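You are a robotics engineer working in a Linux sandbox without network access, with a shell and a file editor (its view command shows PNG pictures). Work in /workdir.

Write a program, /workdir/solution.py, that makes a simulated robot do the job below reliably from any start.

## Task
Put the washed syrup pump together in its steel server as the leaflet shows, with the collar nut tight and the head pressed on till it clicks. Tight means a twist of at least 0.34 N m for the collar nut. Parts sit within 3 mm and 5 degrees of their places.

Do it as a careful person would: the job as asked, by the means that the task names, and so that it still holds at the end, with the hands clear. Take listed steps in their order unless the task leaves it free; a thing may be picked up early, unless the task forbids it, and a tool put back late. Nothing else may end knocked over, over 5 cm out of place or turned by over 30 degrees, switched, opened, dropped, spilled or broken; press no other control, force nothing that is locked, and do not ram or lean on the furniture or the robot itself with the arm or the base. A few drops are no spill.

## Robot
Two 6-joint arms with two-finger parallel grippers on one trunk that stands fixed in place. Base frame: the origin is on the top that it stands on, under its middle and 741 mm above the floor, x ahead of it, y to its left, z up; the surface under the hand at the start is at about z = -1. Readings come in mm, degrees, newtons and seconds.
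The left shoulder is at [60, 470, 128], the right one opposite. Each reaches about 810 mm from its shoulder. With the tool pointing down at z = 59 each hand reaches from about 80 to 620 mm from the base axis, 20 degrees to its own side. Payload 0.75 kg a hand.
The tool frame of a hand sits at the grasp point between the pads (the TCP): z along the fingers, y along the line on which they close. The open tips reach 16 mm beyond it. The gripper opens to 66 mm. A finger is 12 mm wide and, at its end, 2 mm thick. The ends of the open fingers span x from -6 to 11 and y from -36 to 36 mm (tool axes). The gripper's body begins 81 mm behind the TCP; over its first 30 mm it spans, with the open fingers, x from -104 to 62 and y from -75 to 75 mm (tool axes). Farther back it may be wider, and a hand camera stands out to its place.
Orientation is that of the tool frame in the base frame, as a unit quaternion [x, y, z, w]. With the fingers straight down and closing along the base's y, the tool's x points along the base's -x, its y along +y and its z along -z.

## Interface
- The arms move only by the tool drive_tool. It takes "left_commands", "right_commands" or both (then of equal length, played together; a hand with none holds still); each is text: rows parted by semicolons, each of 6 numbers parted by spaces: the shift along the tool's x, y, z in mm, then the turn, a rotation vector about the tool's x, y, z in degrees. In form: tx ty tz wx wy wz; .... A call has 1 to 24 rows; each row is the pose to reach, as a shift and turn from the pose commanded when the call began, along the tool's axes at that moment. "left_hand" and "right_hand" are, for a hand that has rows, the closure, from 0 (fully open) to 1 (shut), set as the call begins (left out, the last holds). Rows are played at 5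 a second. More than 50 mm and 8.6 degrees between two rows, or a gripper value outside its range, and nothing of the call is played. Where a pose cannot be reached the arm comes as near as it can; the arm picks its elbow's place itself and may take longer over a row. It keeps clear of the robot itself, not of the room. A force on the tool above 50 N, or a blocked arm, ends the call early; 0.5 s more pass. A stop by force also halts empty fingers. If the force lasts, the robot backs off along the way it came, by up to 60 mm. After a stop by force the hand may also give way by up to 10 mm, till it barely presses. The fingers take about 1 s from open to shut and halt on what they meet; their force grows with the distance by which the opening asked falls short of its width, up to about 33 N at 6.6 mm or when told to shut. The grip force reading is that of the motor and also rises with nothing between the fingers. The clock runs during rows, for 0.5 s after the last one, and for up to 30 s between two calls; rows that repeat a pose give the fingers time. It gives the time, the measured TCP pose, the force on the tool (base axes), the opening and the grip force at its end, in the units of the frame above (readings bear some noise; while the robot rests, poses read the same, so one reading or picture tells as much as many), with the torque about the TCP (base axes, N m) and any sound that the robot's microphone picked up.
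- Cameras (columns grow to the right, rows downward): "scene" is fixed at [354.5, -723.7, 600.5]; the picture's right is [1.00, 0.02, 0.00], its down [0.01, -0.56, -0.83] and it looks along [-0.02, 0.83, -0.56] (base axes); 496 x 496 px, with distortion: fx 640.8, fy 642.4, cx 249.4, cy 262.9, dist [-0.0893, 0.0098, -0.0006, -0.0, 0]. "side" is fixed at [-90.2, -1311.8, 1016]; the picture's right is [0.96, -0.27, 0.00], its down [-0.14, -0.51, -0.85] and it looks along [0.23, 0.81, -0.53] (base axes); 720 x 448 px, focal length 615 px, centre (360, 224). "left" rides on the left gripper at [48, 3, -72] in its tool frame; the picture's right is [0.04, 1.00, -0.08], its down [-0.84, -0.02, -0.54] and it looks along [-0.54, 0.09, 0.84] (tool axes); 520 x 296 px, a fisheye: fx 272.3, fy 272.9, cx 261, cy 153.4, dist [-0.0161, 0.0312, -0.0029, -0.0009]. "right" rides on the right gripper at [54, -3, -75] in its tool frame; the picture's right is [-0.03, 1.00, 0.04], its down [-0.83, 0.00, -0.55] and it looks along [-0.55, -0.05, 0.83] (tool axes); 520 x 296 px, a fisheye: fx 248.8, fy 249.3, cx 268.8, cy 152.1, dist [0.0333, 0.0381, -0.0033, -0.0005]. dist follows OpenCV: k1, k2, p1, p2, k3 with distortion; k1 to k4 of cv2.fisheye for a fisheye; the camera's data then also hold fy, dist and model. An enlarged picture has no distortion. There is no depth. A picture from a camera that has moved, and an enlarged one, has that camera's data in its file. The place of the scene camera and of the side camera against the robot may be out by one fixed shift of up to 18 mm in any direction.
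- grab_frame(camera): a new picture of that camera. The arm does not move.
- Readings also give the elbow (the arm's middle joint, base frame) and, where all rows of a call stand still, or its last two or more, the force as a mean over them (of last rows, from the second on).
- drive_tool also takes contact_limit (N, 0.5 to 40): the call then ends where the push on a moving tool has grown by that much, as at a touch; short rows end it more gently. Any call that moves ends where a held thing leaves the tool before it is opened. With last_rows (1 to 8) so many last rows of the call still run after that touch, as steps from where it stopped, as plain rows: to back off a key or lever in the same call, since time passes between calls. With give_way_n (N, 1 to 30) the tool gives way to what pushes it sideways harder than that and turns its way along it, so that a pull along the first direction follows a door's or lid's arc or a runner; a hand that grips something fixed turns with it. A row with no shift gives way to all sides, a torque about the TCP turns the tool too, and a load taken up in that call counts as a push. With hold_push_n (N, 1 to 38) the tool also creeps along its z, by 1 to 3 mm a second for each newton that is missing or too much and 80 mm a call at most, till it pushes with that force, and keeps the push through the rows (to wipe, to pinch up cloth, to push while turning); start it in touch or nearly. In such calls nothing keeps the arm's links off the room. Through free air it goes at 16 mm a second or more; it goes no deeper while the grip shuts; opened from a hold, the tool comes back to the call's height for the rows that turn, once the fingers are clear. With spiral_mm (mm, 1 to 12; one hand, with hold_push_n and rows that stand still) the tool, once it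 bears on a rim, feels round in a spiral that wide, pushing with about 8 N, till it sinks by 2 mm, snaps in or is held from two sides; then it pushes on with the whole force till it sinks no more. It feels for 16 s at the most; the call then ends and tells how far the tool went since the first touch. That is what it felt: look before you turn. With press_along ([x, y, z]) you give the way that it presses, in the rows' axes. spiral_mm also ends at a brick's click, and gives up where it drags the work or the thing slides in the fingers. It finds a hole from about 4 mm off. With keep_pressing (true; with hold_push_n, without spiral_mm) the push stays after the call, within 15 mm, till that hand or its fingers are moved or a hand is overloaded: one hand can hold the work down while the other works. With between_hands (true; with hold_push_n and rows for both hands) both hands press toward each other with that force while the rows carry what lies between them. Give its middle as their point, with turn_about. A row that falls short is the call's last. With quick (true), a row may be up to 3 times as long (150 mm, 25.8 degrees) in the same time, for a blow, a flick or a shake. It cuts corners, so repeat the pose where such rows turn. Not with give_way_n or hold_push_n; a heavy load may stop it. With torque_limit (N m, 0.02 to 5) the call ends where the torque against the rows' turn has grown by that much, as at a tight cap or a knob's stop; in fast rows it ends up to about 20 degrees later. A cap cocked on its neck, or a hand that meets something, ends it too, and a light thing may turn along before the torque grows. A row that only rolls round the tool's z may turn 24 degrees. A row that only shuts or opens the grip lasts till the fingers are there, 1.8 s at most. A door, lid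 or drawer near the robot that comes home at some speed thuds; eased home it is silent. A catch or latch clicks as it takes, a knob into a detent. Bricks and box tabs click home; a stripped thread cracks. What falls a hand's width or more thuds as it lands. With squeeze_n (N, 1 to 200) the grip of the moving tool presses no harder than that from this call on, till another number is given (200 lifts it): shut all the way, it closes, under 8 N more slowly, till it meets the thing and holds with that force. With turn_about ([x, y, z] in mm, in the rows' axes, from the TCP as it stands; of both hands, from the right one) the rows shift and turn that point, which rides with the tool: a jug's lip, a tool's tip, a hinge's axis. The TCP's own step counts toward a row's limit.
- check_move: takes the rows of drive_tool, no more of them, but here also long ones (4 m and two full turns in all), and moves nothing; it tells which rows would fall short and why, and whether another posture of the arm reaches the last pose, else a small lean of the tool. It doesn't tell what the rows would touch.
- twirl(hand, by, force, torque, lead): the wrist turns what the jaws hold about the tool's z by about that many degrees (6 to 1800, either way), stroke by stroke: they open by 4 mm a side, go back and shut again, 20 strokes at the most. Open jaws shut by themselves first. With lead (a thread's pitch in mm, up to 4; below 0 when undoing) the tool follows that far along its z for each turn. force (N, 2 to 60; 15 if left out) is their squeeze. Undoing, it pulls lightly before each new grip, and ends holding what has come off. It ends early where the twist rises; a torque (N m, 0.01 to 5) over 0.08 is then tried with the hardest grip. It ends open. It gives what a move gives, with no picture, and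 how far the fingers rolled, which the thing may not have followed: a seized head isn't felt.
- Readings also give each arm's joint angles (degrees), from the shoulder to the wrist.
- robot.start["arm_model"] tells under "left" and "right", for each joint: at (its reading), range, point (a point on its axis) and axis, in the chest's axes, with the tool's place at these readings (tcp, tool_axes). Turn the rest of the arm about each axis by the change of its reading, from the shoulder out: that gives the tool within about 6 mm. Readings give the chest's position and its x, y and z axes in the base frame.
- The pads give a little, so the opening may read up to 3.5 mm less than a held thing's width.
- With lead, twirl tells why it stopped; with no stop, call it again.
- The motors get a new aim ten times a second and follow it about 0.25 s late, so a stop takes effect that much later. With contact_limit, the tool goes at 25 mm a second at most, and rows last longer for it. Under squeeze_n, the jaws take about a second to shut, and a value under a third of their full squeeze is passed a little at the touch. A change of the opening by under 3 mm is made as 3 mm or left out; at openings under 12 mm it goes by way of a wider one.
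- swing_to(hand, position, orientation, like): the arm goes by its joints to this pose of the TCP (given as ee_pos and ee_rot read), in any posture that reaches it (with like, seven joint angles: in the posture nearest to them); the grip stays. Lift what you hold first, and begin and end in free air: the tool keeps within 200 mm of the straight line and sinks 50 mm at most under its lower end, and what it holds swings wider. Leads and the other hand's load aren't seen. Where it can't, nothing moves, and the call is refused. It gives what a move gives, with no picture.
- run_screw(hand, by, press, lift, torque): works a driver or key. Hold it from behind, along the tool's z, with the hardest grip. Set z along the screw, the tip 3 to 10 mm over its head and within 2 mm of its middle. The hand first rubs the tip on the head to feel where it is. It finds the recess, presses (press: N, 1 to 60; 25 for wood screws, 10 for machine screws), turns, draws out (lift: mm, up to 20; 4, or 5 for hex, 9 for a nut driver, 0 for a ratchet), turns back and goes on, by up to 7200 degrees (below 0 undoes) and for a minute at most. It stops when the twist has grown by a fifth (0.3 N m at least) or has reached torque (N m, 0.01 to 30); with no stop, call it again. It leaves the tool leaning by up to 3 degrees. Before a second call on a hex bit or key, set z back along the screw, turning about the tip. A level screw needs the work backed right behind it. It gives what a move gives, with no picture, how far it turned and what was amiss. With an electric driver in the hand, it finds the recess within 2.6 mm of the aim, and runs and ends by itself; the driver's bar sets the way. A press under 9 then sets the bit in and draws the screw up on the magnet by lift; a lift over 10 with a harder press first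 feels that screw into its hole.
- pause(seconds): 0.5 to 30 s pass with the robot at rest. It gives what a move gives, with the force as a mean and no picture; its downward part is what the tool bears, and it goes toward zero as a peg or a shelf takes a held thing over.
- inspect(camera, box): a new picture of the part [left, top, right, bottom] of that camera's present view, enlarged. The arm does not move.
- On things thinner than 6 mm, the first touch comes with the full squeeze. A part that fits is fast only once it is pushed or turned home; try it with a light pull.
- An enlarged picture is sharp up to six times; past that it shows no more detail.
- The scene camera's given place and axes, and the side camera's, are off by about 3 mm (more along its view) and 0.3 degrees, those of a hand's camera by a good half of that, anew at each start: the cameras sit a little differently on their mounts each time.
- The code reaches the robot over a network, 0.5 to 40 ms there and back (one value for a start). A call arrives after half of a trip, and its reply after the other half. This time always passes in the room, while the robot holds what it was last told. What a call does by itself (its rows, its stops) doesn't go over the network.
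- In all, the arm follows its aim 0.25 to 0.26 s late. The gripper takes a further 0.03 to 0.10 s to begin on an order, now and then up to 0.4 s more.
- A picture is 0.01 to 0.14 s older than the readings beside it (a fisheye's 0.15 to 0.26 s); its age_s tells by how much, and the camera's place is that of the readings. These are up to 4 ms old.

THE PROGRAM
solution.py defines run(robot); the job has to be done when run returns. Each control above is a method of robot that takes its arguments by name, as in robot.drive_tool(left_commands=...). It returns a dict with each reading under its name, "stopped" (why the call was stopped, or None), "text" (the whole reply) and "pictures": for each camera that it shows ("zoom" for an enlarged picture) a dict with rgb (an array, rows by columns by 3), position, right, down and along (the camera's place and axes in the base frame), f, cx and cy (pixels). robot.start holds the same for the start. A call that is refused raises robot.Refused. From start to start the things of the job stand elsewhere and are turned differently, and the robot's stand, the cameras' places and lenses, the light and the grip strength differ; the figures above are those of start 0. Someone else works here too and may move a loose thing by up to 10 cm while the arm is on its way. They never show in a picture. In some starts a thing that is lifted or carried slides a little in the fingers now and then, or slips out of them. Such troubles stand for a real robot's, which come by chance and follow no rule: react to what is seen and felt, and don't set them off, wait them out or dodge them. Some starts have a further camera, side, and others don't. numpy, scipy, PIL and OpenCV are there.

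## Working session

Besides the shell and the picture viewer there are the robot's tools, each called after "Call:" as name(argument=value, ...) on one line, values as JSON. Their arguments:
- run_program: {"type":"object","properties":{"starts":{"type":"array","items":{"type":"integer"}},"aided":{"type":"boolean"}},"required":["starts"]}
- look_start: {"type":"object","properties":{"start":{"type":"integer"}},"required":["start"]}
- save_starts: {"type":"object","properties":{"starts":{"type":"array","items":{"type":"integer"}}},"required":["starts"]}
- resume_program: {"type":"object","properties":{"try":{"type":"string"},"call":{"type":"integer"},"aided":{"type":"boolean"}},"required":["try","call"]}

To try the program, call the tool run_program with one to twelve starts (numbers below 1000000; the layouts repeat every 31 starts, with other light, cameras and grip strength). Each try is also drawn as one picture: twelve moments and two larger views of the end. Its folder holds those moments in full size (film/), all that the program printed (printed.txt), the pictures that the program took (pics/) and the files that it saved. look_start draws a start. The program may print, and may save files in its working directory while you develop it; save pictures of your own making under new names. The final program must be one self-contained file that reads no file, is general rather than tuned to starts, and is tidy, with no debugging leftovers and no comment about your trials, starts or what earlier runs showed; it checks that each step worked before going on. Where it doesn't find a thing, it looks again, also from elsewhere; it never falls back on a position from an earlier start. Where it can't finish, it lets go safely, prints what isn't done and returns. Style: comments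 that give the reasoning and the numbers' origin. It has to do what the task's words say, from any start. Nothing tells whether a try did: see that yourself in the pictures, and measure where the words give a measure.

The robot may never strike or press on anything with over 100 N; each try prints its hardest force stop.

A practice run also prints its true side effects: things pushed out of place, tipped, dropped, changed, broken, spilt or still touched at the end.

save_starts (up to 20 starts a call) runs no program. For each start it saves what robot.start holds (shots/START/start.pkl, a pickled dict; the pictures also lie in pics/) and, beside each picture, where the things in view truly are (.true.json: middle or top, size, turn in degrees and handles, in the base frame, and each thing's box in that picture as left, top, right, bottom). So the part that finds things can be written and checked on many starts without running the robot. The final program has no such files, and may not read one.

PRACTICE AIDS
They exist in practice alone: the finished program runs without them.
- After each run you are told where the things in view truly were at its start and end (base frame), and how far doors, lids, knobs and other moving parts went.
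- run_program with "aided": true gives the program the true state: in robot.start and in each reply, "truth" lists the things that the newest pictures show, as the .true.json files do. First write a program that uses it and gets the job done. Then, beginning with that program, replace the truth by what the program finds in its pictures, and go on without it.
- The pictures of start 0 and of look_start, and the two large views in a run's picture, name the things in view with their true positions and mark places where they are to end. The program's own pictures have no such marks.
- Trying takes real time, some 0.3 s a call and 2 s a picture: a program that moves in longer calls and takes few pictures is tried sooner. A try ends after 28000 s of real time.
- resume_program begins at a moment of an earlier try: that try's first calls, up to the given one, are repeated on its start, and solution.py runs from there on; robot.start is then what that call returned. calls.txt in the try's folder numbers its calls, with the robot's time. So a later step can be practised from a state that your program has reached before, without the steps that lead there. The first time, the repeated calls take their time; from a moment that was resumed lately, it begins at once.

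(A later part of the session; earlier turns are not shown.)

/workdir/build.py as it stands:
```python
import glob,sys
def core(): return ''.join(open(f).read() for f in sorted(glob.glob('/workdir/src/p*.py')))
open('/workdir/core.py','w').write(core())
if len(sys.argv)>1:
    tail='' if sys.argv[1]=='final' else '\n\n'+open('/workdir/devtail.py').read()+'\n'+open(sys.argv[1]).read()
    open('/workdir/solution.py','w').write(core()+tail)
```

View /workdir/runs/049_start279/film.png

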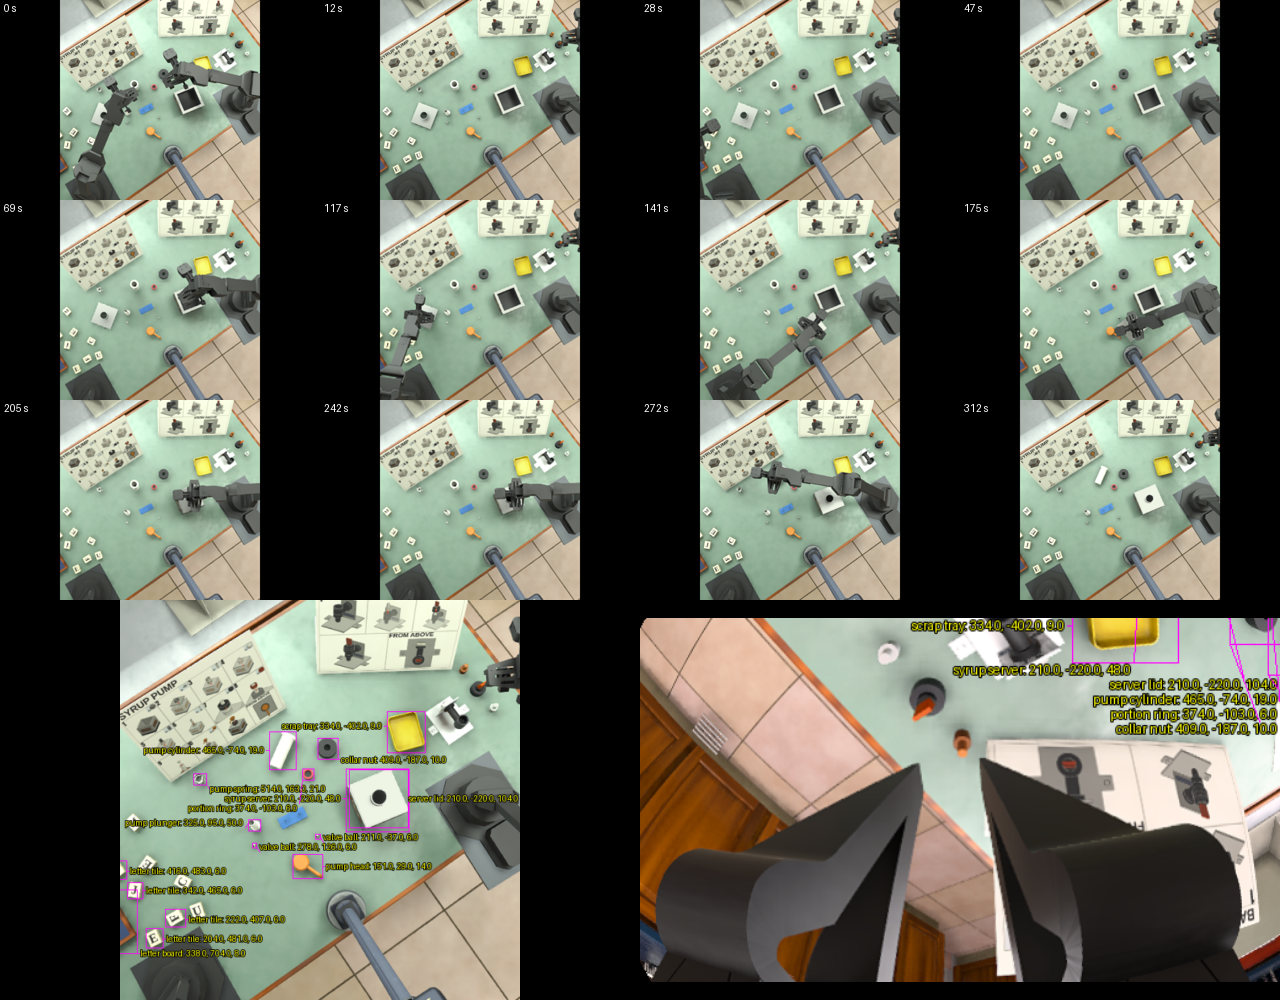

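View /workdir/runs/049_start283/film.png

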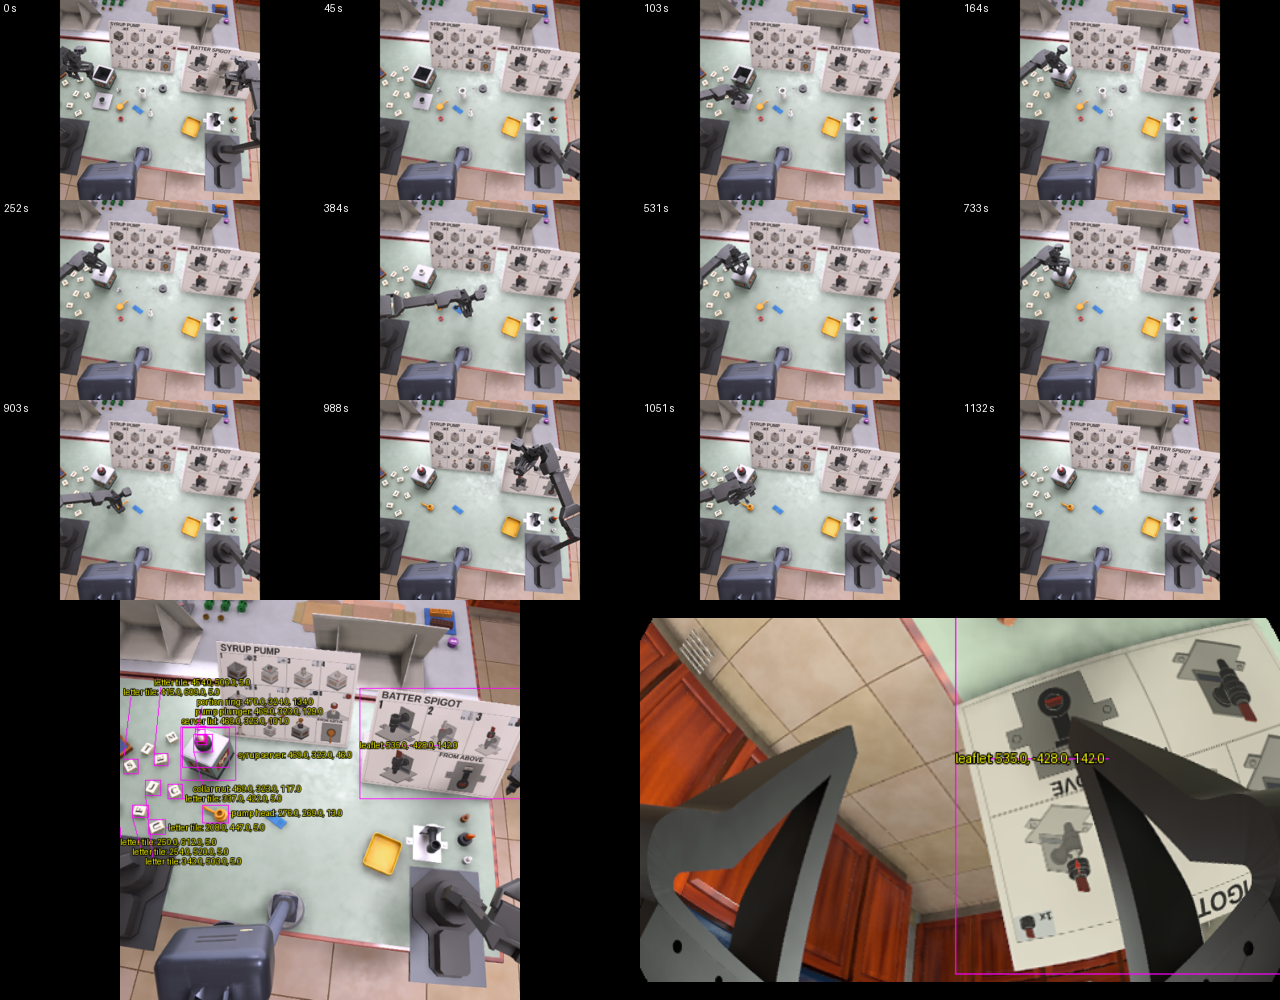

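```bash
cd /workdir && cat devtail.py full.py && cat mock.py && python3 build.py full.py && ls runs/049_start279 && tail -30 runs/049_start279/calls.txt | cut -c1-220
```

```text
# ---- dev only ----
import pickle, sys, time, os
sys.path.insert(0, '/workdir')
np.set_printoptions(precision=2, suppress=True, linewidth=200)
def dlog(*a):
    with open('dev.txt','a') as f: print(*a,file=f)
class Logged:
    def __init__(s, robot):
        s.robot, s.start, s.Refused, s.n = robot, robot.start, robot.Refused, 0
        s.f = open('log.pkl', 'wb'); s.last = robot.start; s.put('start', {}, robot.start)
    def put(s, name, kw, r):
        r = dict(r)
        if r.get('pictures'):
            r['pictures'] = {k: dict(p, rgb=cv2.imencode('.png', np.asarray(p['rgb']))[1]) for k, p in r['pictures'].items()}
        pickle.dump((name, kw, r), s.f); s.f.flush()
    def __getattr__(s, name):
        def call(**kw):
            s.n += 1
            try: r = getattr(s.robot, name)(**kw)
            except s.Refused as e:
                s.put(name, kw, {'refused': str(e)}); raise
            s.put(name, kw, r); s.last = r
            if r.get('heard') or r.get('stopped'): dlog(f'#{s.n} heard',r.get('heard'),'stopped',(r.get('stopped') or '')[:110])
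            return r
        return call
NAME={'syrup server':'server','server lid':'lid','pump cylinder':'cylinder','pump spring':'spring','pump plunger':'plunger','collar nut':'nut','portion ring':'ring','pump head':'head'}
def tr(robot,name):
    k={v:k for k,v in NAME.items()}.get(name,'valve ball')
    return [(t['centre'],t['yaw'],t['tilt'],t['foot_top_z']) for t in robot.last.get('truth',[]) if t['name']==k]
def terr(robot,name,pose):
    return min([norm((np.array(c)+(rot_z(y)@[0,24,0] if name=='head' else 0)-pose[:3,3])[:2]) for c,y,_,_ in tr(robot,name)],default=999)
def overlay(scene,picture,r,n):
    im=picture.rgb.copy()
    for k in r:
        o,P,N,c=scene.samples(picture,k,scene.state if r[k] or r[k].state is None else r[k].state)
        if not len(P): continue
        u=picture.project(P);d,f=picture.nearest_edge(u,N,2.0)
        for a,ok in zip(u,f&(abs(d)<1.3)): cv2.circle(im,tuple(int(v) for v in np.round(a*8)),7,((0,255,0) if r[k] else (255,255,0)) if ok else (255,0,255),-1,cv2.LINE_AA,3)
    cv2.imwrite(f'v{n:04d}.jpg',im[...,::-1],[1,92])
LAST={}
_see=Scene.see
def see(self,picture,name,**k):
    f=_see(self,picture,name,**k);LAST.update(fit=f,picture=picture);return f
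Scene.see=see
_see_all=Eyes.see_all
def see_all(self,picture,named=()):
    r=_see_all(self,picture,named);n=self.robot.n
    dlog(f'  #{n}',picture.camera[0],' '.join(f"{k[:3]}:{100*f.share:.0f}/{f.samples}/{f.surprise:.1f}{'' if f else '!'}" for k,f in r.items() if f.samples or k in named))
    overlay(self.scene,picture,r,n);return r
Eyes.see_all=see_all
_confirm=Eyes.confirm
def confirm(self,view,name,pose,anew):
    LAST.clear();e=terr(self.robot,name,pose@frame(position=shape_of(name).height/2*UP));r=_confirm(self,view,name,pose,anew);f=LAST.get('fit',Fit())
    sc=[a for a,p in view.cache if p is pose]
    dlog(f'  #{self.robot.n} confirm',view.picture.camera,name.replace(' ','_'),int(anew),'lying'*int(tilt_of(pose)>45),f'score {sc[0]:.2f} err {e:.0f} share {f.share:.2f} n {f.samples} sur {f.surprise:.1f}',r)
    if LAST and r: overlay(self.scene,LAST['picture'],{name:f},self.robot.n)
    return r
Eyes.confirm=confirm
_sightings=View.best_poses
def sightings(self,name,*a):
    self.cache=_sightings(self,name,*a);return self.cache
View.best_poses=sightings
class _P(pickle.Pickler):
    def persistent_id(s,o):
        if isinstance(o,Logged): return 'robot'
        if isinstance(o,type) and globals().get(o.__name__) is o and o.__module__==Job.__module__: return o.__name__
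def save(job,tag):
    """checkpoint for resume_program"""
    import gzip
    with gzip.open(f'ck_{tag}.pkl','wb',1) as f: _P(f).dump(job)
    dlog('CK',tag,'call',ROBOT[0].n)
def restore(robot,path):
    import glob,gzip
    R=robot and Logged(robot)
    class U(pickle.Unpickler):
        def persistent_load(s,k): return R if k=='robot' else globals()[k]
    job=U(gzip.open(glob.glob('/workdir/runs/'+path)[0])).load()
    if R:
        for a in job.arms.values(): a.reply=robot.start
    return job
def relief_picture(job,path='relief.png'):
    r=job.plan.clutter;im=cv2.applyColorMap(np.uint8(np.sqrt(r.heights/300)*255),cv2.COLORMAP_TURBO);im=cv2.resize(im,None,fx=2.5,fy=2.5,interpolation=0)
    for n in job.scene.parent:
        for p in (job.eyes.skin(n)-r.grid[0,0]+2.5)/2: im[int(p[0]),int(p[1])]=255
    cv2.imwrite(path,im[::-1,::-1])
def _trace(cls,name,show=lambda s,a,r:''):
    f=getattr(cls,name)
    def g(self,*a,**k):
        t=time.process_time()
        try: r=f(self,*a,**k)
        except Trouble as e: dlog(f'#{ROBOT[0].n}',name,'raised',repr(e)[:120]);raise
        dlog(f'#{ROBOT[0].n}',name,*[x for x in a if isinstance(x,str)],show(self,a,r),f'cpu{time.process_time()-t:.0f}' if time.process_time()-t>8 else '');return r
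    setattr(cls,name,g)
ROBOT=[None]
_li=Logged.__init__
def li(s,robot): _li(s,robot);ROBOT[0]=s
Logged.__init__=li
def _rel(job,n):
    p=inverse(job.scene.pose('server'))@job.scene.pose(n)
    return f"z {job.scene.relative(n)[2,3]:.1f} off {p[:2,3]} tilt {tilt_of(p):.1f} yaw {wrap(heading(p[:,0]),90):.1f}"
def _off(job,n):
    d=job.scene.points(n,SEATS[n].lip*UP)-job.plan.entry_place(n,SEATS[n].lip)
    return rot_z(job.arm.yaw).T@d
_trace(Planner,'server_shift',lambda s,a,r:r)
def _way(r): return r and (r[0],round(yaw_of(r[1])),round(180-tilt_of(r[1])),round(r[2][2]))
for _n in('direct','relay'): _trace(Planner,_n,lambda s,a,r:_way(r))
_trace(Planner,'stroke',lambda s,a,r:np.round(r))
_trace(Planner,'stand_for',lambda s,a,r:None if r is None else (r[:3,3].round(),round(yaw_of(r)),round(tilt_of(r))))
_trace(Arm,'press',lambda s,a,r:f"firm {r} miss {s.miss(a[0],(0,0,0))} F {s.reply[s.hand+'_force']}")
_trace(Job,'take',lambda s,a,r:f"open {s.arm.opening} lean/twist {np.round(s.lean_and_twist(a[0]),1)} mid {apply(s.scene.relative(a[0]),grasp_of(a[0]).height*s.scene.scale*UP)}")
_trace(Job,'check_mouth',lambda s,a,r:f"off {_off(s,a[1])} tilt {tilt_of(s.scene.pose(a[1])):.1f} lean {s.lean_and_twist(a[1])[0]:.1f} mid {apply(s.scene.relative(a[1]),grasp_of(a[1]).height*s.scene.scale*UP)}")
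_trace(Job,'regrip_nut',lambda s,a,r:_rel(s,'nut')+f" server {heading(s.scene.pose('server')[:,0]):.1f} open {s.arm.opening}")
_trace(Job,'check_seat',lambda s,a,r:_rel(s,a[0])+f" seated {s.seated(a[0])} TRUE {tr(ROBOT[0],a[0])}")
_trace(Job,'twist_home',lambda s,a,r:f"M {s.arm.reply[s.arm.hand+'_moment']}")
for _n in('make_room','drag_server','set_down','find','enter','press_on_top','fetch','seat','overview'): _trace(Job,_n,lambda s,a,r:'' if r is None else r)
_trace(Job,'measure',lambda s,a,r:f'{r} '+_rel(s,a[0]))
_recover=Job.recover
def recover(self,trouble):
    name=self.scene.held_by(self.arm.hand)
    print(f'#{ROBOT[0].n}',name,'TROUBLE',str(trouble)[:90]);dlog('TROUBLE',name,trouble);_recover(self,trouble)
Job.recover=recover
_persist=Job.persist
def persist(self,step,name=None):
    if name is None: return _persist(self,step)
    save(self,name.replace(' ',''))
    if name=='lid': relief_picture(self);print('missing',[n for n in PARTS if n not in self.scene.parent]) if len(self.scene.parent)<10 else 0
    _persist(self,step,name)
    if name=='head': print('DONE calls',ROBOT[0].n,'cpu',round(time.process_time()),_rel(self,'head'))
Job.persist=persist
def go_on(robot,path,name,last='head'):
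    job=restore(robot,f"{path}/ck_{name.replace(' ','')}.pkl")
    for n in PARTS[PARTS.index(name):PARTS.index(last)+1]: job.persist(job.install,n)
    job.leave()
_run=run
def run(robot): _run(Logged(robot))
"""logic-only dry run from a survey checkpoint: ideal arm, fits always succeed"""
import sys,os,time,subprocess,glob
D=os.environ.get('MD','/tmp/mock');os.makedirs(D,exist_ok=True);os.chdir(D)
exec(''.join(open(f).read() for f in sorted(glob.glob('/workdir/src/p*.py')))+open('/workdir/devtail.py').read())
class Mock:
    class Refused(Exception): pass
    def __init__(s): s.start={};s.turned=0;s.M=0
    def drive_tool(s,**kw):
        job=s.job;sc=job.scene;h='left' if 'left_commands' in kw else 'right';a=job.arms[h]
        rows=np.array([r.split() for r in kw[h+'_commands'].split(';')],float);P=[np.eye(4)]+[frame(turn(r[3:]),r[:3]) for r in rows]
        for p,q in zip(P,P[1:]):
            d=step_between(p,q);assert norm(d[:3])<=50 and norm(d[3:])<=8.6,d
        qc=joints_for(h,a.command@P[-1]);lo,hi=qc-a.lead(qc,1),qc-a.lead(qc,-1)
        q=a.q
        for p in P[1:]:
            qc=joints_for(h,a.command@p);q=np.clip(q,qc-a.lead(qc,1),qc-a.lead(qc,-1))
            if (q<JOINT_LOW-4).any() or (q>JOINT_HIGH+4).any(): dlog('  RANGE',q);s.bad+=1
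        r=dict(stopped=None,heard=None)
        for k in HANDS:
            p=forward(k,q if k==h else sc.q[k]);r[k+'_ee_pos']=p[:3,3];r[k+'_ee_rot']=Rotation.from_matrix(p[:3,:3]).as_quat();r[k+'_opening']=sc.opening[k];r[k+'_force']=[0,0,14*s.M];r[k+'_moment']=[0,0,0.6*s.M]
        if h+'_hand' in kw:
            o=66*(1-kw[h+'_hand']);r[h+'_opening']=o if o>0 else grasp_of(s.name).width*sc.scale-1
        if 'torque_limit' in kw:
            s.turned+=abs(turn_of(P[-1])[2])
            if s.turned>900: r['stopped']='torque';sc.nominal['nut'][2,3]=20.3
        if s.name=='lid' and sc.parent['lid']==h and job.entered('lid'):
            deep=sc.points('server',90.6*UP)[2]-(sc.tool(h,q)@sc.relative('lid'))[2,3]
            if deep>0: r[h+'_force']=[0,0,15];r[h+'_ee_pos']=r[h+'_ee_pos']+deep*UP
        if s.name=='plunger' and sc.parent['plunger']==h and job.entered('plunger'):
            deep=sc.points('cylinder',54.4*UP)[2]-(sc.tool(h,q)@sc.relative('plunger'))[2,3]
            if deep>0: r[h+'_force']=[0,0,25];r[h+'_ee_pos']=r[h+'_ee_pos']+deep*UP
        if s.name=='head' and job.entered('head') and job.scene.pose('head')[2,3]<job.plan.head_place()[2]+1: r['heard']='snap'
        if s.name=='head' and sc.parent['head']==h and job.entered('head'):
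            deep=job.plan.head_place()[2]-(sc.tool(h,q)@sc.relative('head'))[2,3]
            if deep>0: r[h+'_force']=[0,0,25];r[h+'_ee_pos']=r[h+'_ee_pos']+deep*UP
        return r
    def inspect(s,camera,box): return dict(pictures=dict(zoom=s.job.eyes.lenses[camera].data))
    def grab_frame(s,camera): return dict(pictures={camera:s.job.eyes.lenses[camera].data})
Logged.put=lambda *a:None
Scene.see=lambda s,p,n,**k:Fit(0.9,100)
Eyes.search=lambda s,v,m:None
overlay=lambda *a:None;save=lambda *a:None;relief_picture=lambda *a:None
for path in sys.argv[1:]:
    open('dev.txt','w');m=Mock();m.bad=0;job=m.job=restore(m,path if path.endswith('pkl') else path+'/ck_lid.pkl');t=time.time()
    [a.__dict__.setdefault('band',Arm.BAND) for a in job.arms.values()];job.scene.__dict__.setdefault('pinned',{});job.plan.__dict__.setdefault('failed',[]);job.eyes.doubtful=[];job.plan.most_load=10.8
    def th(arm,w,job=job,m=m):
        m.M=1;r=Job.twist_home(job,arm,w);m.M=0;return r
    job.twist_home=th
    if path=='031_start32': job.scene.put('outlet ball','table',frame(position=(464,64,0)),[0]*6);job.plan.clutter.clear(job.scene)
    _co=Job.close_on
    def co(n,*a,job=job,m=m):
        old,m.name=m.name,n;_co(job,n,*a);m.name=old
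    job.close_on=co
    try:
        for n in PARTS[1:int(os.environ.get('LAST',99))]: m.name=n;job.persist(job.install,n)
        job.leave()
    except (Trouble,GiveUp) as e: print('FAILED',n,e)
    print(path,'bad',m.bad,'t',round(time.time()-t),'relays',[l.split()[2][:3] for l in open('dev.txt') if 'set_down' in l],[l.strip().split(' ',2)[2] for l in open('dev.txt') if ' stroke' in l],[' '.join(l.split()[3:4]+l.split('twist')[1].replace('[','').split()[:1]) for l in open('dev.txt') if 'take lid' in l],job.plan.most_load)
calls.txt
film
film.png
pics
printed.txt
solution.py
170 257.4 s drive_tool
171 258.7 s drive_tool
172 260.0 s drive_tool
173 261.3 s drive_tool
174 263.5 s drive_tool
175 265.7 s drive_tool
176 266.7 s drive_tool
177 268.0 s drive_tool
178 269.5 s drive_tool
179 271.2 s drive_tool
180 271.2 s grab_frame
181 271.6 s inspect
182 271.9 s grab_frame
183 273.2 s inspect
184 273.4 s inspect
185 274.4 s grab_frame
186 274.7 s inspect
187 276.2 s inspect
188 276.4 s inspect
189 276.5 s grab_frame
190 277.1 s inspect
191 277.3 s inspect
192 277.4 s inspect
193 277.6 s inspect
194 281.7 s inspect
195 302.5 s drive_tool
196 304.2 s drive_tool
197 306.1 s drive_tool
198 311.1 s drive_tool
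199 312.5 s drive_tool
```

Call:
run_program(starts=[279,280,283,285], aided=true)

```text
start 279: the program ran to its end; ended at 1002 s after 684 calls; force stops 0; side effects: none; picture: runs/050_start279/film.png
truly, at the start (base frame, mm): syrup server middle [210.0, -220.0, 48.0], turned 171.0 degrees; server lid middle [376.0, 213.0, 14.0], turned 129.0 degrees; pump cylinder middle [425.0, -15.0, 49.0], turned 98.0 degrees; valve ball middle [278.0, 126.0, 6.0], turned 143.0 degrees; pump spring middle [514.0, 163.0, 21.0], turned 98.0 degrees; pump plunger middle [325.0, 95.0, 50.0], turned 1.0 degrees; portion ring middle [374.0, -103.0, 6.0], turned -32.0 degrees; valve ball middle [211.0, -37.0, 6.0], turned 92.0 degrees; collar nut middle [409.0, -187.0, 10.0], turned -19.0 degrees; pump head middle [151.0, 29.0, 14.0], turned -66.0 degrees; ball rest middle [291.0, -3.0, 3.0], turned -94.0 degrees; leaflet middle [652.0, 49.0, 123.0], turned -87.0 degrees; letter tile middle [293.0, 342.0, 6.0], turned -58.0 degrees; scrap tray middle [334.0, -402.0, 9.0], turned -107.0 degrees; letter tile middle [206.0, 345.0, 6.0], turned -100.0 degrees; letter tile middle [385.0, 403.0, 6.0], turned 25.0 degrees
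truly, at the end (base frame, mm): syrup server middle [210.0, -220.0, 48.0], turned 171.0 degrees; server lid middle [210.0, -219.0, 104.0], turned 81.0 degrees; pump cylinder middle [210.0, -219.0, 78.0], turned 106.0 degrees; valve ball middle [210.0, -219.0, 176.0], turned 122.0 degrees; pump spring middle [210.0, -219.0, 61.0], turned 58.0 degrees; pump plunger middle [210.0, -219.0, 134.0], turned -9.0 degrees; portion ring middle [211.0, -219.0, 139.0], turned -17.0 degrees; valve ball middle [210.0, -219.0, 40.0], turned -140.0 degrees; collar nut middle [210.0, -219.0, 121.0], turned 117.0 degrees; pump head middle [206.0, -243.0, 186.0], turned -8.0 degrees; letter tile middle [204.0, 481.0, 6.0], turned -95.0 degrees; letter tile middle [342.0, 465.0, 6.0], turned -128.0 degrees; letter board middle [338.0, 704.0, 8.0], turned -87.0 degrees; letter tile middle [416.0, 483.0, 6.0], turned -83.0 degrees; letter tile middle [222.0, 407.0, 6.0], turned -1.0 degrees; scrap tray middle [334.0, -402.0, 9.0], turned -107.0 degrees
#62 None TROUBLE the lid is not where it was
DONE calls 679 cpu 192 z 88.1 off [ 1.16 -0.38] tilt 0.4 yaw 0.0

start 280: the program ran to its end; ended at 1031 s after 732 calls; force stops 0; side effects: none; picture: runs/050_start280/film.png
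truly, at the start (base frame, mm): syrup server middle [380.0, 28.0, 40.0], turned -94.0 degrees; server lid middle [262.0, 212.0, 7.0], turned 71.0 degrees; pump cylinder middle [151.0, 67.0, 41.0], turned 124.0 degrees; valve ball middle [467.0, 64.0, -2.0], turned 101.0 degrees; pump spring middle [485.0, 14.0, 13.0], turned -146.0 degrees; pump plunger middle [356.0, -70.0, 42.0], turned -155.0 degrees; portion ring middle [394.0, -159.0, -1.0], turned -157.0 degrees; valve ball middle [532.0, -164.0, -2.0], turned -71.0 degrees; collar nut middle [434.0, 180.0, 3.0], turned 147.0 degrees; pump head middle [265.0, -170.0, 6.0], turned 53.0 degrees; ball rest middle [261.0, -4.0, -4.0], turned -88.0 degrees; letter tile middle [247.0, 334.0, -1.0], turned -39.0 degrees; letter tile middle [333.0, 357.0, -1.0], turned -85.0 degrees; leaflet middle [638.0, 121.0, 136.0], turned -82.0 degrees; letter tile middle [231.0, 399.0, -1.0], turned 18.0 degrees; letter tile middle [373.0, 432.0, -1.0], turned 39.0 degrees
truly, at the end (base frame, mm): syrup server middle [364.0, 53.0, 40.0], turned -95.0 degrees; server lid middle [364.0, 53.0, 95.0], turned 85.0 degrees; pump cylinder middle [364.0, 53.0, 70.0], turned 144.0 degrees; valve ball middle [364.0, 54.0, 166.0], turned -170.0 degrees; pump spring middle [364.0, 55.0, 53.0], turned 165.0 degrees; pump plunger middle [364.0, 54.0, 125.0], turned -152.0 degrees; portion ring middle [365.0, 54.0, 129.0], turned -138.0 degrees; valve ball middle [364.0, 53.0, 32.0], turned -30.0 degrees; collar nut middle [364.0, 53.0, 111.0], turned -50.0 degrees; pump head middle [388.0, 52.0, 176.0], turned 84.0 degrees; letter tile middle [330.0, 505.0, -1.0], turned -84.0 degrees; letter tile middle [250.0, 502.0, -1.0], turned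 -104.0 degrees; letter tile middle [407.0, 532.0, -1.0], turned -59.0 degrees; letter tile middle [305.0, 442.0, -1.0], turned -87.0 degrees; letter tile middle [373.0, 432.0, -1.0], turned 39.0 degrees; letter tile middle [231.0, 399.0, -1.0], turned 18.0 degrees
DONE calls 727 cpu 159 z 88.0 off [ 0.44 -0.29] tilt 1.1 yaw -0.4

start 283: the simulator could not run this start; take another

start 285: the program ran to its end; ended at 1504 s after 1067 calls; force stops 0; side effects: none; picture: runs/050_start285/film.png
truly, at the start (base frame, mm): syrup server middle [416.0, -204.0, 43.0], turned -78.0 degrees; server lid middle [285.0, 200.0, 9.0], turned -1.0 degrees; pump cylinder middle [439.0, -37.0, 44.0], turned -106.0 degrees; valve ball middle [284.0, -303.0, 1.0], turned -89.0 degrees; pump spring middle [456.0, 229.0, 16.0], turned 146.0 degrees; pump plunger middle [226.0, 48.0, 45.0], turned 72.0 degrees; portion ring middle [224.0, -265.0, 1.0], turned -176.0 degrees; valve ball middle [501.0, -94.0, 1.0], turned 75.0 degrees; collar nut middle [391.0, -353.0, 5.0], turned -83.0 degrees; pump head middle [324.0, 63.0, 9.0], turned -164.0 degrees; ball rest middle [267.0, -64.0, -2.0], turned -86.0 degrees; leaflet middle [554.0, -539.0, 128.0], turned -90.0 degrees; scrap tray middle [298.0, -401.0, 5.0], turned -62.0 degrees; letter tile middle [344.0, 315.0, 2.0], turned -40.0 degrees; letter tile middle [268.0, 333.0, 2.0], turned -134.0 degrees; leaflet middle [678.0, -65.0, 128.0], turned -90.0 degrees
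truly, at the end (base frame, mm): syrup server middle [438.0, -168.0, 43.0], turned 130.0 degrees; server lid middle [438.0, -169.0, 98.0], turned 130.0 degrees; pump cylinder middle [438.0, -169.0, 72.0], turned 86.0 degrees; valve ball middle [438.0, -169.0, 34.0], turned -173.0 degrees; pump spring middle [437.0, -170.0, 56.0], turned -106.0 degrees; pump plunger middle [438.0, -169.0, 128.0], turned -114.0 degrees; portion ring middle [438.0, -169.0, 132.0], turned 172.0 degrees; valve ball middle [438.0, -169.0, 170.0], turned -34.0 degrees; collar nut middle [438.0, -169.0, 114.0], turned -101.0 degrees; pump head middle [456.0, -154.0, 179.0], turned 130.0 degrees; letter tile middle [324.0, 466.0, 2.0], turned -77.0 degrees; letter tile middle [210.0, 465.0, 2.0], turned -129.0 degrees; letter tile middle [253.0, 419.0, 2.0], turned -35.0 degrees; letter board middle [352.0, 703.0, 2.0], turned -89.0 degrees; letter tile middle [419.0, 458.0, 2.0], turned -54.0 degrees; scrap tray middle [298.0, -401.0, 5.0], turned -62.0 degrees
#62 None TROUBLE the lid is not where it was
DONE calls 1062 cpu 220 z 87.7 off [-0.53 -0.39] tilt 0.2 yaw 0.2
```

```bash
cd /workdir && cat mont.py; ls runs/049_start279/pics | grep png | tail -24; cat runs/049_start279/calls.txt | sed -n 150,172p; ls runs/049_start279/pics | tail -3; cat runs/049_start279/pics/$(ls runs/049_start279/pics | grep json | tail -1)
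```

```text
import sys
from PIL import Image, ImageDraw
def mont(files,cols,out='/workdir/m.png',size=None,label=False):
    ims=[Image.open(f).convert('RGB') if isinstance(f,str) else Image.fromarray(f) for f in files]
    if size: ims=[m.resize((size,int(m.height*size/m.width)),Image.LANCZOS) for m in ims]
    w=max(m.width for m in ims);h=max(m.height for m in ims)
    W=Image.new('RGB',(w*cols,h*((len(ims)+cols-1)//cols)))
    d=ImageDraw.Draw(W)
    for i,m in enumerate(ims):
        W.paste(m,((i%cols)*w,(i//cols)*h))
        if label: d.text(((i%cols)*w+3,(i//cols)*h+3),label[i] if isinstance(label,list) else files[i][-40:],fill=(255,255,0))
    W.save(out)
if __name__=='__main__':
    mont(sys.argv[3:],int(sys.argv[1]),size=int(sys.argv[2]) or None,label=True)
154_right.png
164_right.png
170_right.png
179_right.png
180_zoom.png
185_right.png
186_zoom.png
188_zoom.png
190_zoom.png
208_right.png
209_zoom.png
210_scene.png
211_zoom.png
212_zoom.png
213_right.png
214_zoom.png
215_zoom.png
216_zoom.png
217_scene.png
218_zoom.png
219_zoom.png
220_zoom.png
221_zoom.png
222_zoom.png
150 231.8 s drive_tool
151 233.5 s drive_tool
152 235.2 s drive_tool
153 236.7 s drive_tool
154 236.7 s grab_frame
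155 237.0 s inspect
156 241.9 s drive_tool
157 244.4 s drive_tool
158 245.8 s drive_tool
159 245.8 s grab_frame
160 246.0 s inspect
161 247.6 s drive_tool
162 247.6 s inspect
163 249.0 s drive_tool
164 249.1 s inspect
165 250.7 s drive_tool
166 252.1 s drive_tool
167 253.4 s drive_tool
168 254.7 s drive_tool
169 256.0 s drive_tool
170 257.4 s drive_tool
171 258.7 s drive_tool
172 260.0 s drive_tool
221_zoom.png
222_zoom.json
222_zoom.png
{"position": [146.7, 11.2, 1376.0], "right": [-0.5152, -0.8571, 0.0], "down": [-0.8481, 0.5098, -0.1446], "along": [0.124, -0.0745, -0.9895], "f": 3705.1, "cx": 111.3, "cy": 1197.5, "age_s": 0.027}
```

```bash
cd /workdir && P=runs/049_start279/pics; python3 mont.py 3 500 $P/190_zoom.png $P/208_right.png $P/209_zoom.png $P/210_scene.png $P/213_right.png $P/217_scene.png $P/220_zoom.png $P/221_zoom.png $P/222_zoom.png; ls $P | grep png | sed -n 1,200p | tr '\n' ' '
```

```text
000_left.png 000_right.png 000_scene.png 000_side.png 008_scene.png 009_zoom.png 010_zoom.png 011_zoom.png 012_zoom.png 013_zoom.png 014_zoom.png 015_zoom.png 016_zoom.png 018_zoom.png 019_zoom.png 020_zoom.png 025_left.png 026_zoom.png 030_left.png 034_left.png 037_left.png 041_left.png 048_right.png 049_zoom.png 053_right.png 057_right.png 060_right.png 064_right.png 072_left.png 073_zoom.png 075_zoom.png 077_zoom.png 085_zoom.png 090_left.png 091_zoom.png 102_zoom.png 111_right.png 112_zoom.png 114_zoom.png 116_zoom.png 123_zoom.png 128_zoom.png 129_right.png 130_zoom.png 134_right.png 144_right.png 154_right.png 164_right.png 170_right.png 179_right.png 180_zoom.png 185_right.png 186_zoom.png 188_zoom.png 190_zoom.png 208_right.png 209_zoom.png 210_scene.png 211_zoom.png 212_zoom.png 213_right.png 214_zoom.png 215_zoom.png 216_zoom.png 217_scene.png 218_zoom.png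 219_zoom.png 220_zoom.png 221_zoom.png 222_zoom.png 
```

View /workdir/m.png

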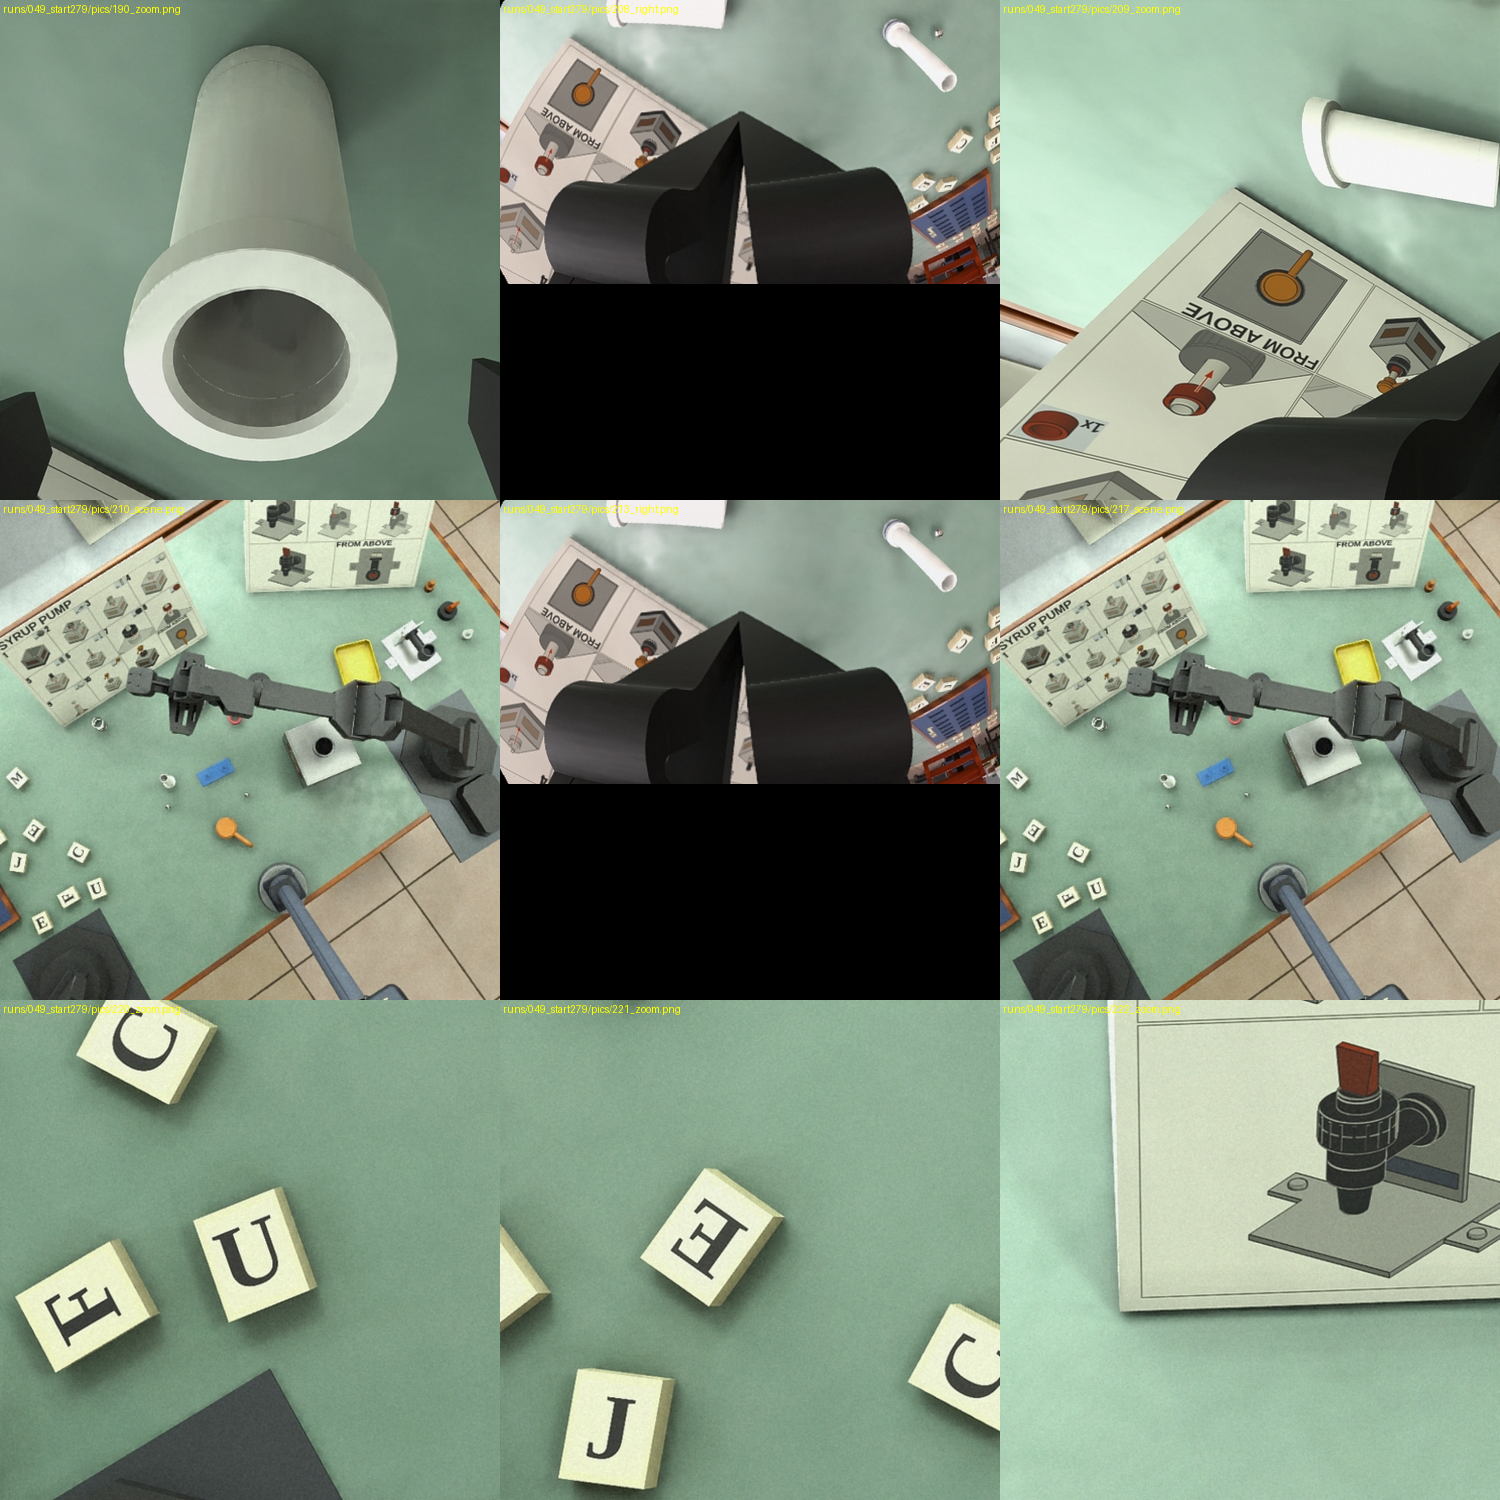

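```bash
cd /workdir && for s in 280 283 285; do P=runs/049_start$s/pics; echo == $s; ls $P | grep png | sort -n | tail -75 | tr '\n' ' '; done; tail -12 runs/049_start280/calls.txt;  tail -75 runs/049_start285/calls.txt | tr '\n' ';'
```

```text
== 280
210_zoom.png 214_zoom.png 217_zoom.png 251_left.png 252_zoom.png 259_right.png 260_zoom.png 262_zoom.png 264_zoom.png 271_zoom.png 275_zoom.png 276_right.png 277_zoom.png 280_zoom.png 281_zoom.png 291_zoom.png 298_right.png 300_zoom.png 302_zoom.png 313_zoom.png 317_zoom.png 318_right.png 319_zoom.png 323_zoom.png 329_zoom.png 333_zoom.png 345_zoom.png 355_left.png 356_zoom.png 358_zoom.png 360_zoom.png 369_zoom.png 373_zoom.png 374_left.png 375_zoom.png 379_zoom.png 381_zoom.png 386_zoom.png 417_zoom.png 421_left.png 422_zoom.png 426_left.png 427_zoom.png 429_zoom.png 431_zoom.png 438_zoom.png 443_zoom.png 444_left.png 445_zoom.png 448_zoom.png 450_zoom.png 451_zoom.png 454_zoom.png 476_zoom.png 490_zoom.png 511_zoom.png 524_zoom.png 541_zoom.png 556_zoom.png 567_zoom.png 594_left.png 598_zoom.png 599_zoom.png 606_right.png 608_zoom.png 610_zoom.png 616_zoom.png 619_zoom.png 620_right.png 621_zoom.png 624_zoom.png 633_zoom.png 637_zoom.png 647_right.png 648_zoom.png == 283
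734_zoom.png 737_left.png 738_zoom.png 739_zoom.png 740_zoom.png 743_scene.png 744_zoom.png 745_zoom.png 746_zoom.png 747_zoom.png 751_left.png 752_zoom.png 753_zoom.png 756_left.png 759_left.png 760_zoom.png 761_zoom.png 762_zoom.png 765_left.png 766_zoom.png 767_zoom.png 768_zoom.png 769_zoom.png 772_left.png 773_zoom.png 774_zoom.png 780_right.png 781_zoom.png 784_right.png 788_right.png 789_zoom.png 790_right.png 791_scene.png 792_zoom.png 798_left.png 799_zoom.png 804_left.png 805_zoom.png 806_scene.png 807_zoom.png 811_left.png 812_zoom.png 817_left.png 818_zoom.png 819_scene.png 820_zoom.png 825_left.png 826_zoom.png 831_left.png 832_zoom.png 833_scene.png 834_zoom.png 838_left.png 839_zoom.png 844_left.png 845_zoom.png 846_scene.png 847_zoom.png 852_left.png 853_zoom.png 858_left.png 859_zoom.png 860_zoom.png 861_zoom.png 862_scene.png 863_zoom.png 867_left.png 868_zoom.png 873_left.png 874_zoom.png 875_zoom.png 876_scene.png 877_zoom.png 882_left.png 883_zoom.png == 285
564_zoom.png 567_zoom.png 575_zoom.png 579_zoom.png 580_right.png 581_zoom.png 584_zoom.png 585_zoom.png 588_zoom.png 600_zoom.png 605_right.png 606_zoom.png 608_zoom.png 610_zoom.png 619_zoom.png 622_zoom.png 623_right.png 624_zoom.png 628_zoom.png 637_zoom.png 647_zoom.png 656_zoom.png 670_zoom.png 693_zoom.png 697_right.png 698_zoom.png 702_right.png 703_zoom.png 705_zoom.png 707_zoom.png 713_zoom.png 717_zoom.png 718_right.png 719_zoom.png 721_zoom.png 723_zoom.png 732_zoom.png 734_zoom.png 751_zoom.png 772_zoom.png 785_zoom.png 798_zoom.png 818_zoom.png 839_zoom.png 853_zoom.png 885_zoom.png 896_zoom.png 942_zoom.png 950_zoom.png 995_zoom.png 1002_zoom.png 1042_right.png 1046_zoom.png 1047_zoom.png 1051_right.png 1052_zoom.png 1054_zoom.png 1056_zoom.png 1062_zoom.png 1066_zoom.png 1067_right.png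 1068_zoom.png 1071_zoom.png 1080_zoom.png 1089_zoom.png 1098_zoom.png 1113_zoom.png 1134_right.png 1135_zoom.png 1142_left.png 1144_zoom.png 1149_left.png 1150_zoom.png 1151_scene.png 1152_zoom.png 593 833.4 s drive_tool
594 834.3 s drive_tool
595 836.0 s drive_tool
596 838.1 s drive_tool
597 839.8 s drive_tool
598 839.8 s grab_frame
599 840.1 s inspect
600 871.0 s drive_tool
601 872.7 s drive_tool
602 874.6 s drive_tool
603 879.9 s drive_tool
604 881.1 s drive_tool
1028 1465.7 s drive_tool;1029 1467.0 s drive_tool;1030 1468.3 s drive_tool;1031 1469.7 s drive_tool;1032 1471.0 s drive_tool;1033 1472.3 s drive_tool;1034 1472.3 s inspect;1035 1473.8 s drive_tool;1036 1475.1 s drive_tool;1037 1476.5 s drive_tool;1038 1477.8 s drive_tool;1039 1479.1 s drive_tool;1040 1480.4 s drive_tool;1041 1481.8 s drive_tool;1042 1483.1 s drive_tool;1043 1483.1 s inspect;1044 1484.6 s drive_tool;1045 1485.9 s drive_tool;1046 1487.3 s drive_tool;1047 1488.6 s drive_tool;1048 1489.9 s drive_tool;1049 1491.2 s drive_tool;1050 1492.6 s drive_tool;1051 1493.9 s drive_tool;1052 1495.4 s drive_tool;1053 1496.3 s drive_tool;1054 1497.2 s drive_tool;1055 1498.2 s drive_tool;1056 1499.1 s drive_tool;1057 1499.1 s inspect;1058 1500.2 s drive_tool;1059 1501.2 s drive_tool;1060 1502.1 s drive_tool;1061 1503.0 s drive_tool;1062 1503.9 s drive_tool;1063 1504.8 s drive_tool;1064 1505.7 s drive_tool;1065 1506.7 s drive_tool;1066 1507.6 s drive_tool;1067 1508.5 s drive_tool;1068 1509.4 s drive_tool;1069 1510.3 s drive_tool;1070 1511.3 s drive_tool;1071 1512.2 s drive_tool;1072 1513.1 s drive_tool;1073 1514.0 s drive_tool;1074 1514.9 s drive_tool;1075 1516.8 s drive_tool;1076 1519.0 s drive_tool;1077 1520.5 s drive_tool;1078 1520.5 s grab_frame;1079 1520.8 s inspect;1080 1533.6 s drive_tool;1081 1534.9 s drive_tool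;1082 1536.6 s drive_tool;1083 1542.0 s drive_tool;1084 1543.2 s drive_tool;1085 1544.5 s drive_tool;1086 1544.5 s grab_frame;1087 1546.8 s drive_tool;1088 1546.8 s inspect;1089 1547.9 s drive_tool;1090 1549.2 s drive_tool;1091 1551.1 s drive_tool;1092 1552.8 s drive_tool;1093 1552.9 s grab_frame;1094 1553.2 s inspect;1095 1553.3 s grab_frame;1096 1554.0 s inspect;1097 1584.9 s drive_tool;1098 1586.7 s drive_tool;1099 1588.6 s drive_tool;1100 1594.0 s drive_tool;1101 1595.3 s drive_tool;1102 1596.7 s drive_tool;
```

```bash
cd /workdir && P=runs/049_start285/pics; Q=runs/049_start280/pics; python3 mont.py 3 500 $P/000_scene.png $P/1142_left.png $P/1144_zoom.png $P/1149_left.png $P/1151_scene.png $P/1152_zoom.png $Q/000_scene.png $Q/647_right.png runs/049_start280/film/$(ls runs/049_start280/film | sed -n 12p); ls runs/049_start280/film
```

```text
00_0s.png
01_28s.png
02_53s.png
03_126s.png
04_160s.png
05_222s.png
06_280s.png
07_387s.png
08_481s.png
09_670s.png
10_787s.png
11_881s.png
```

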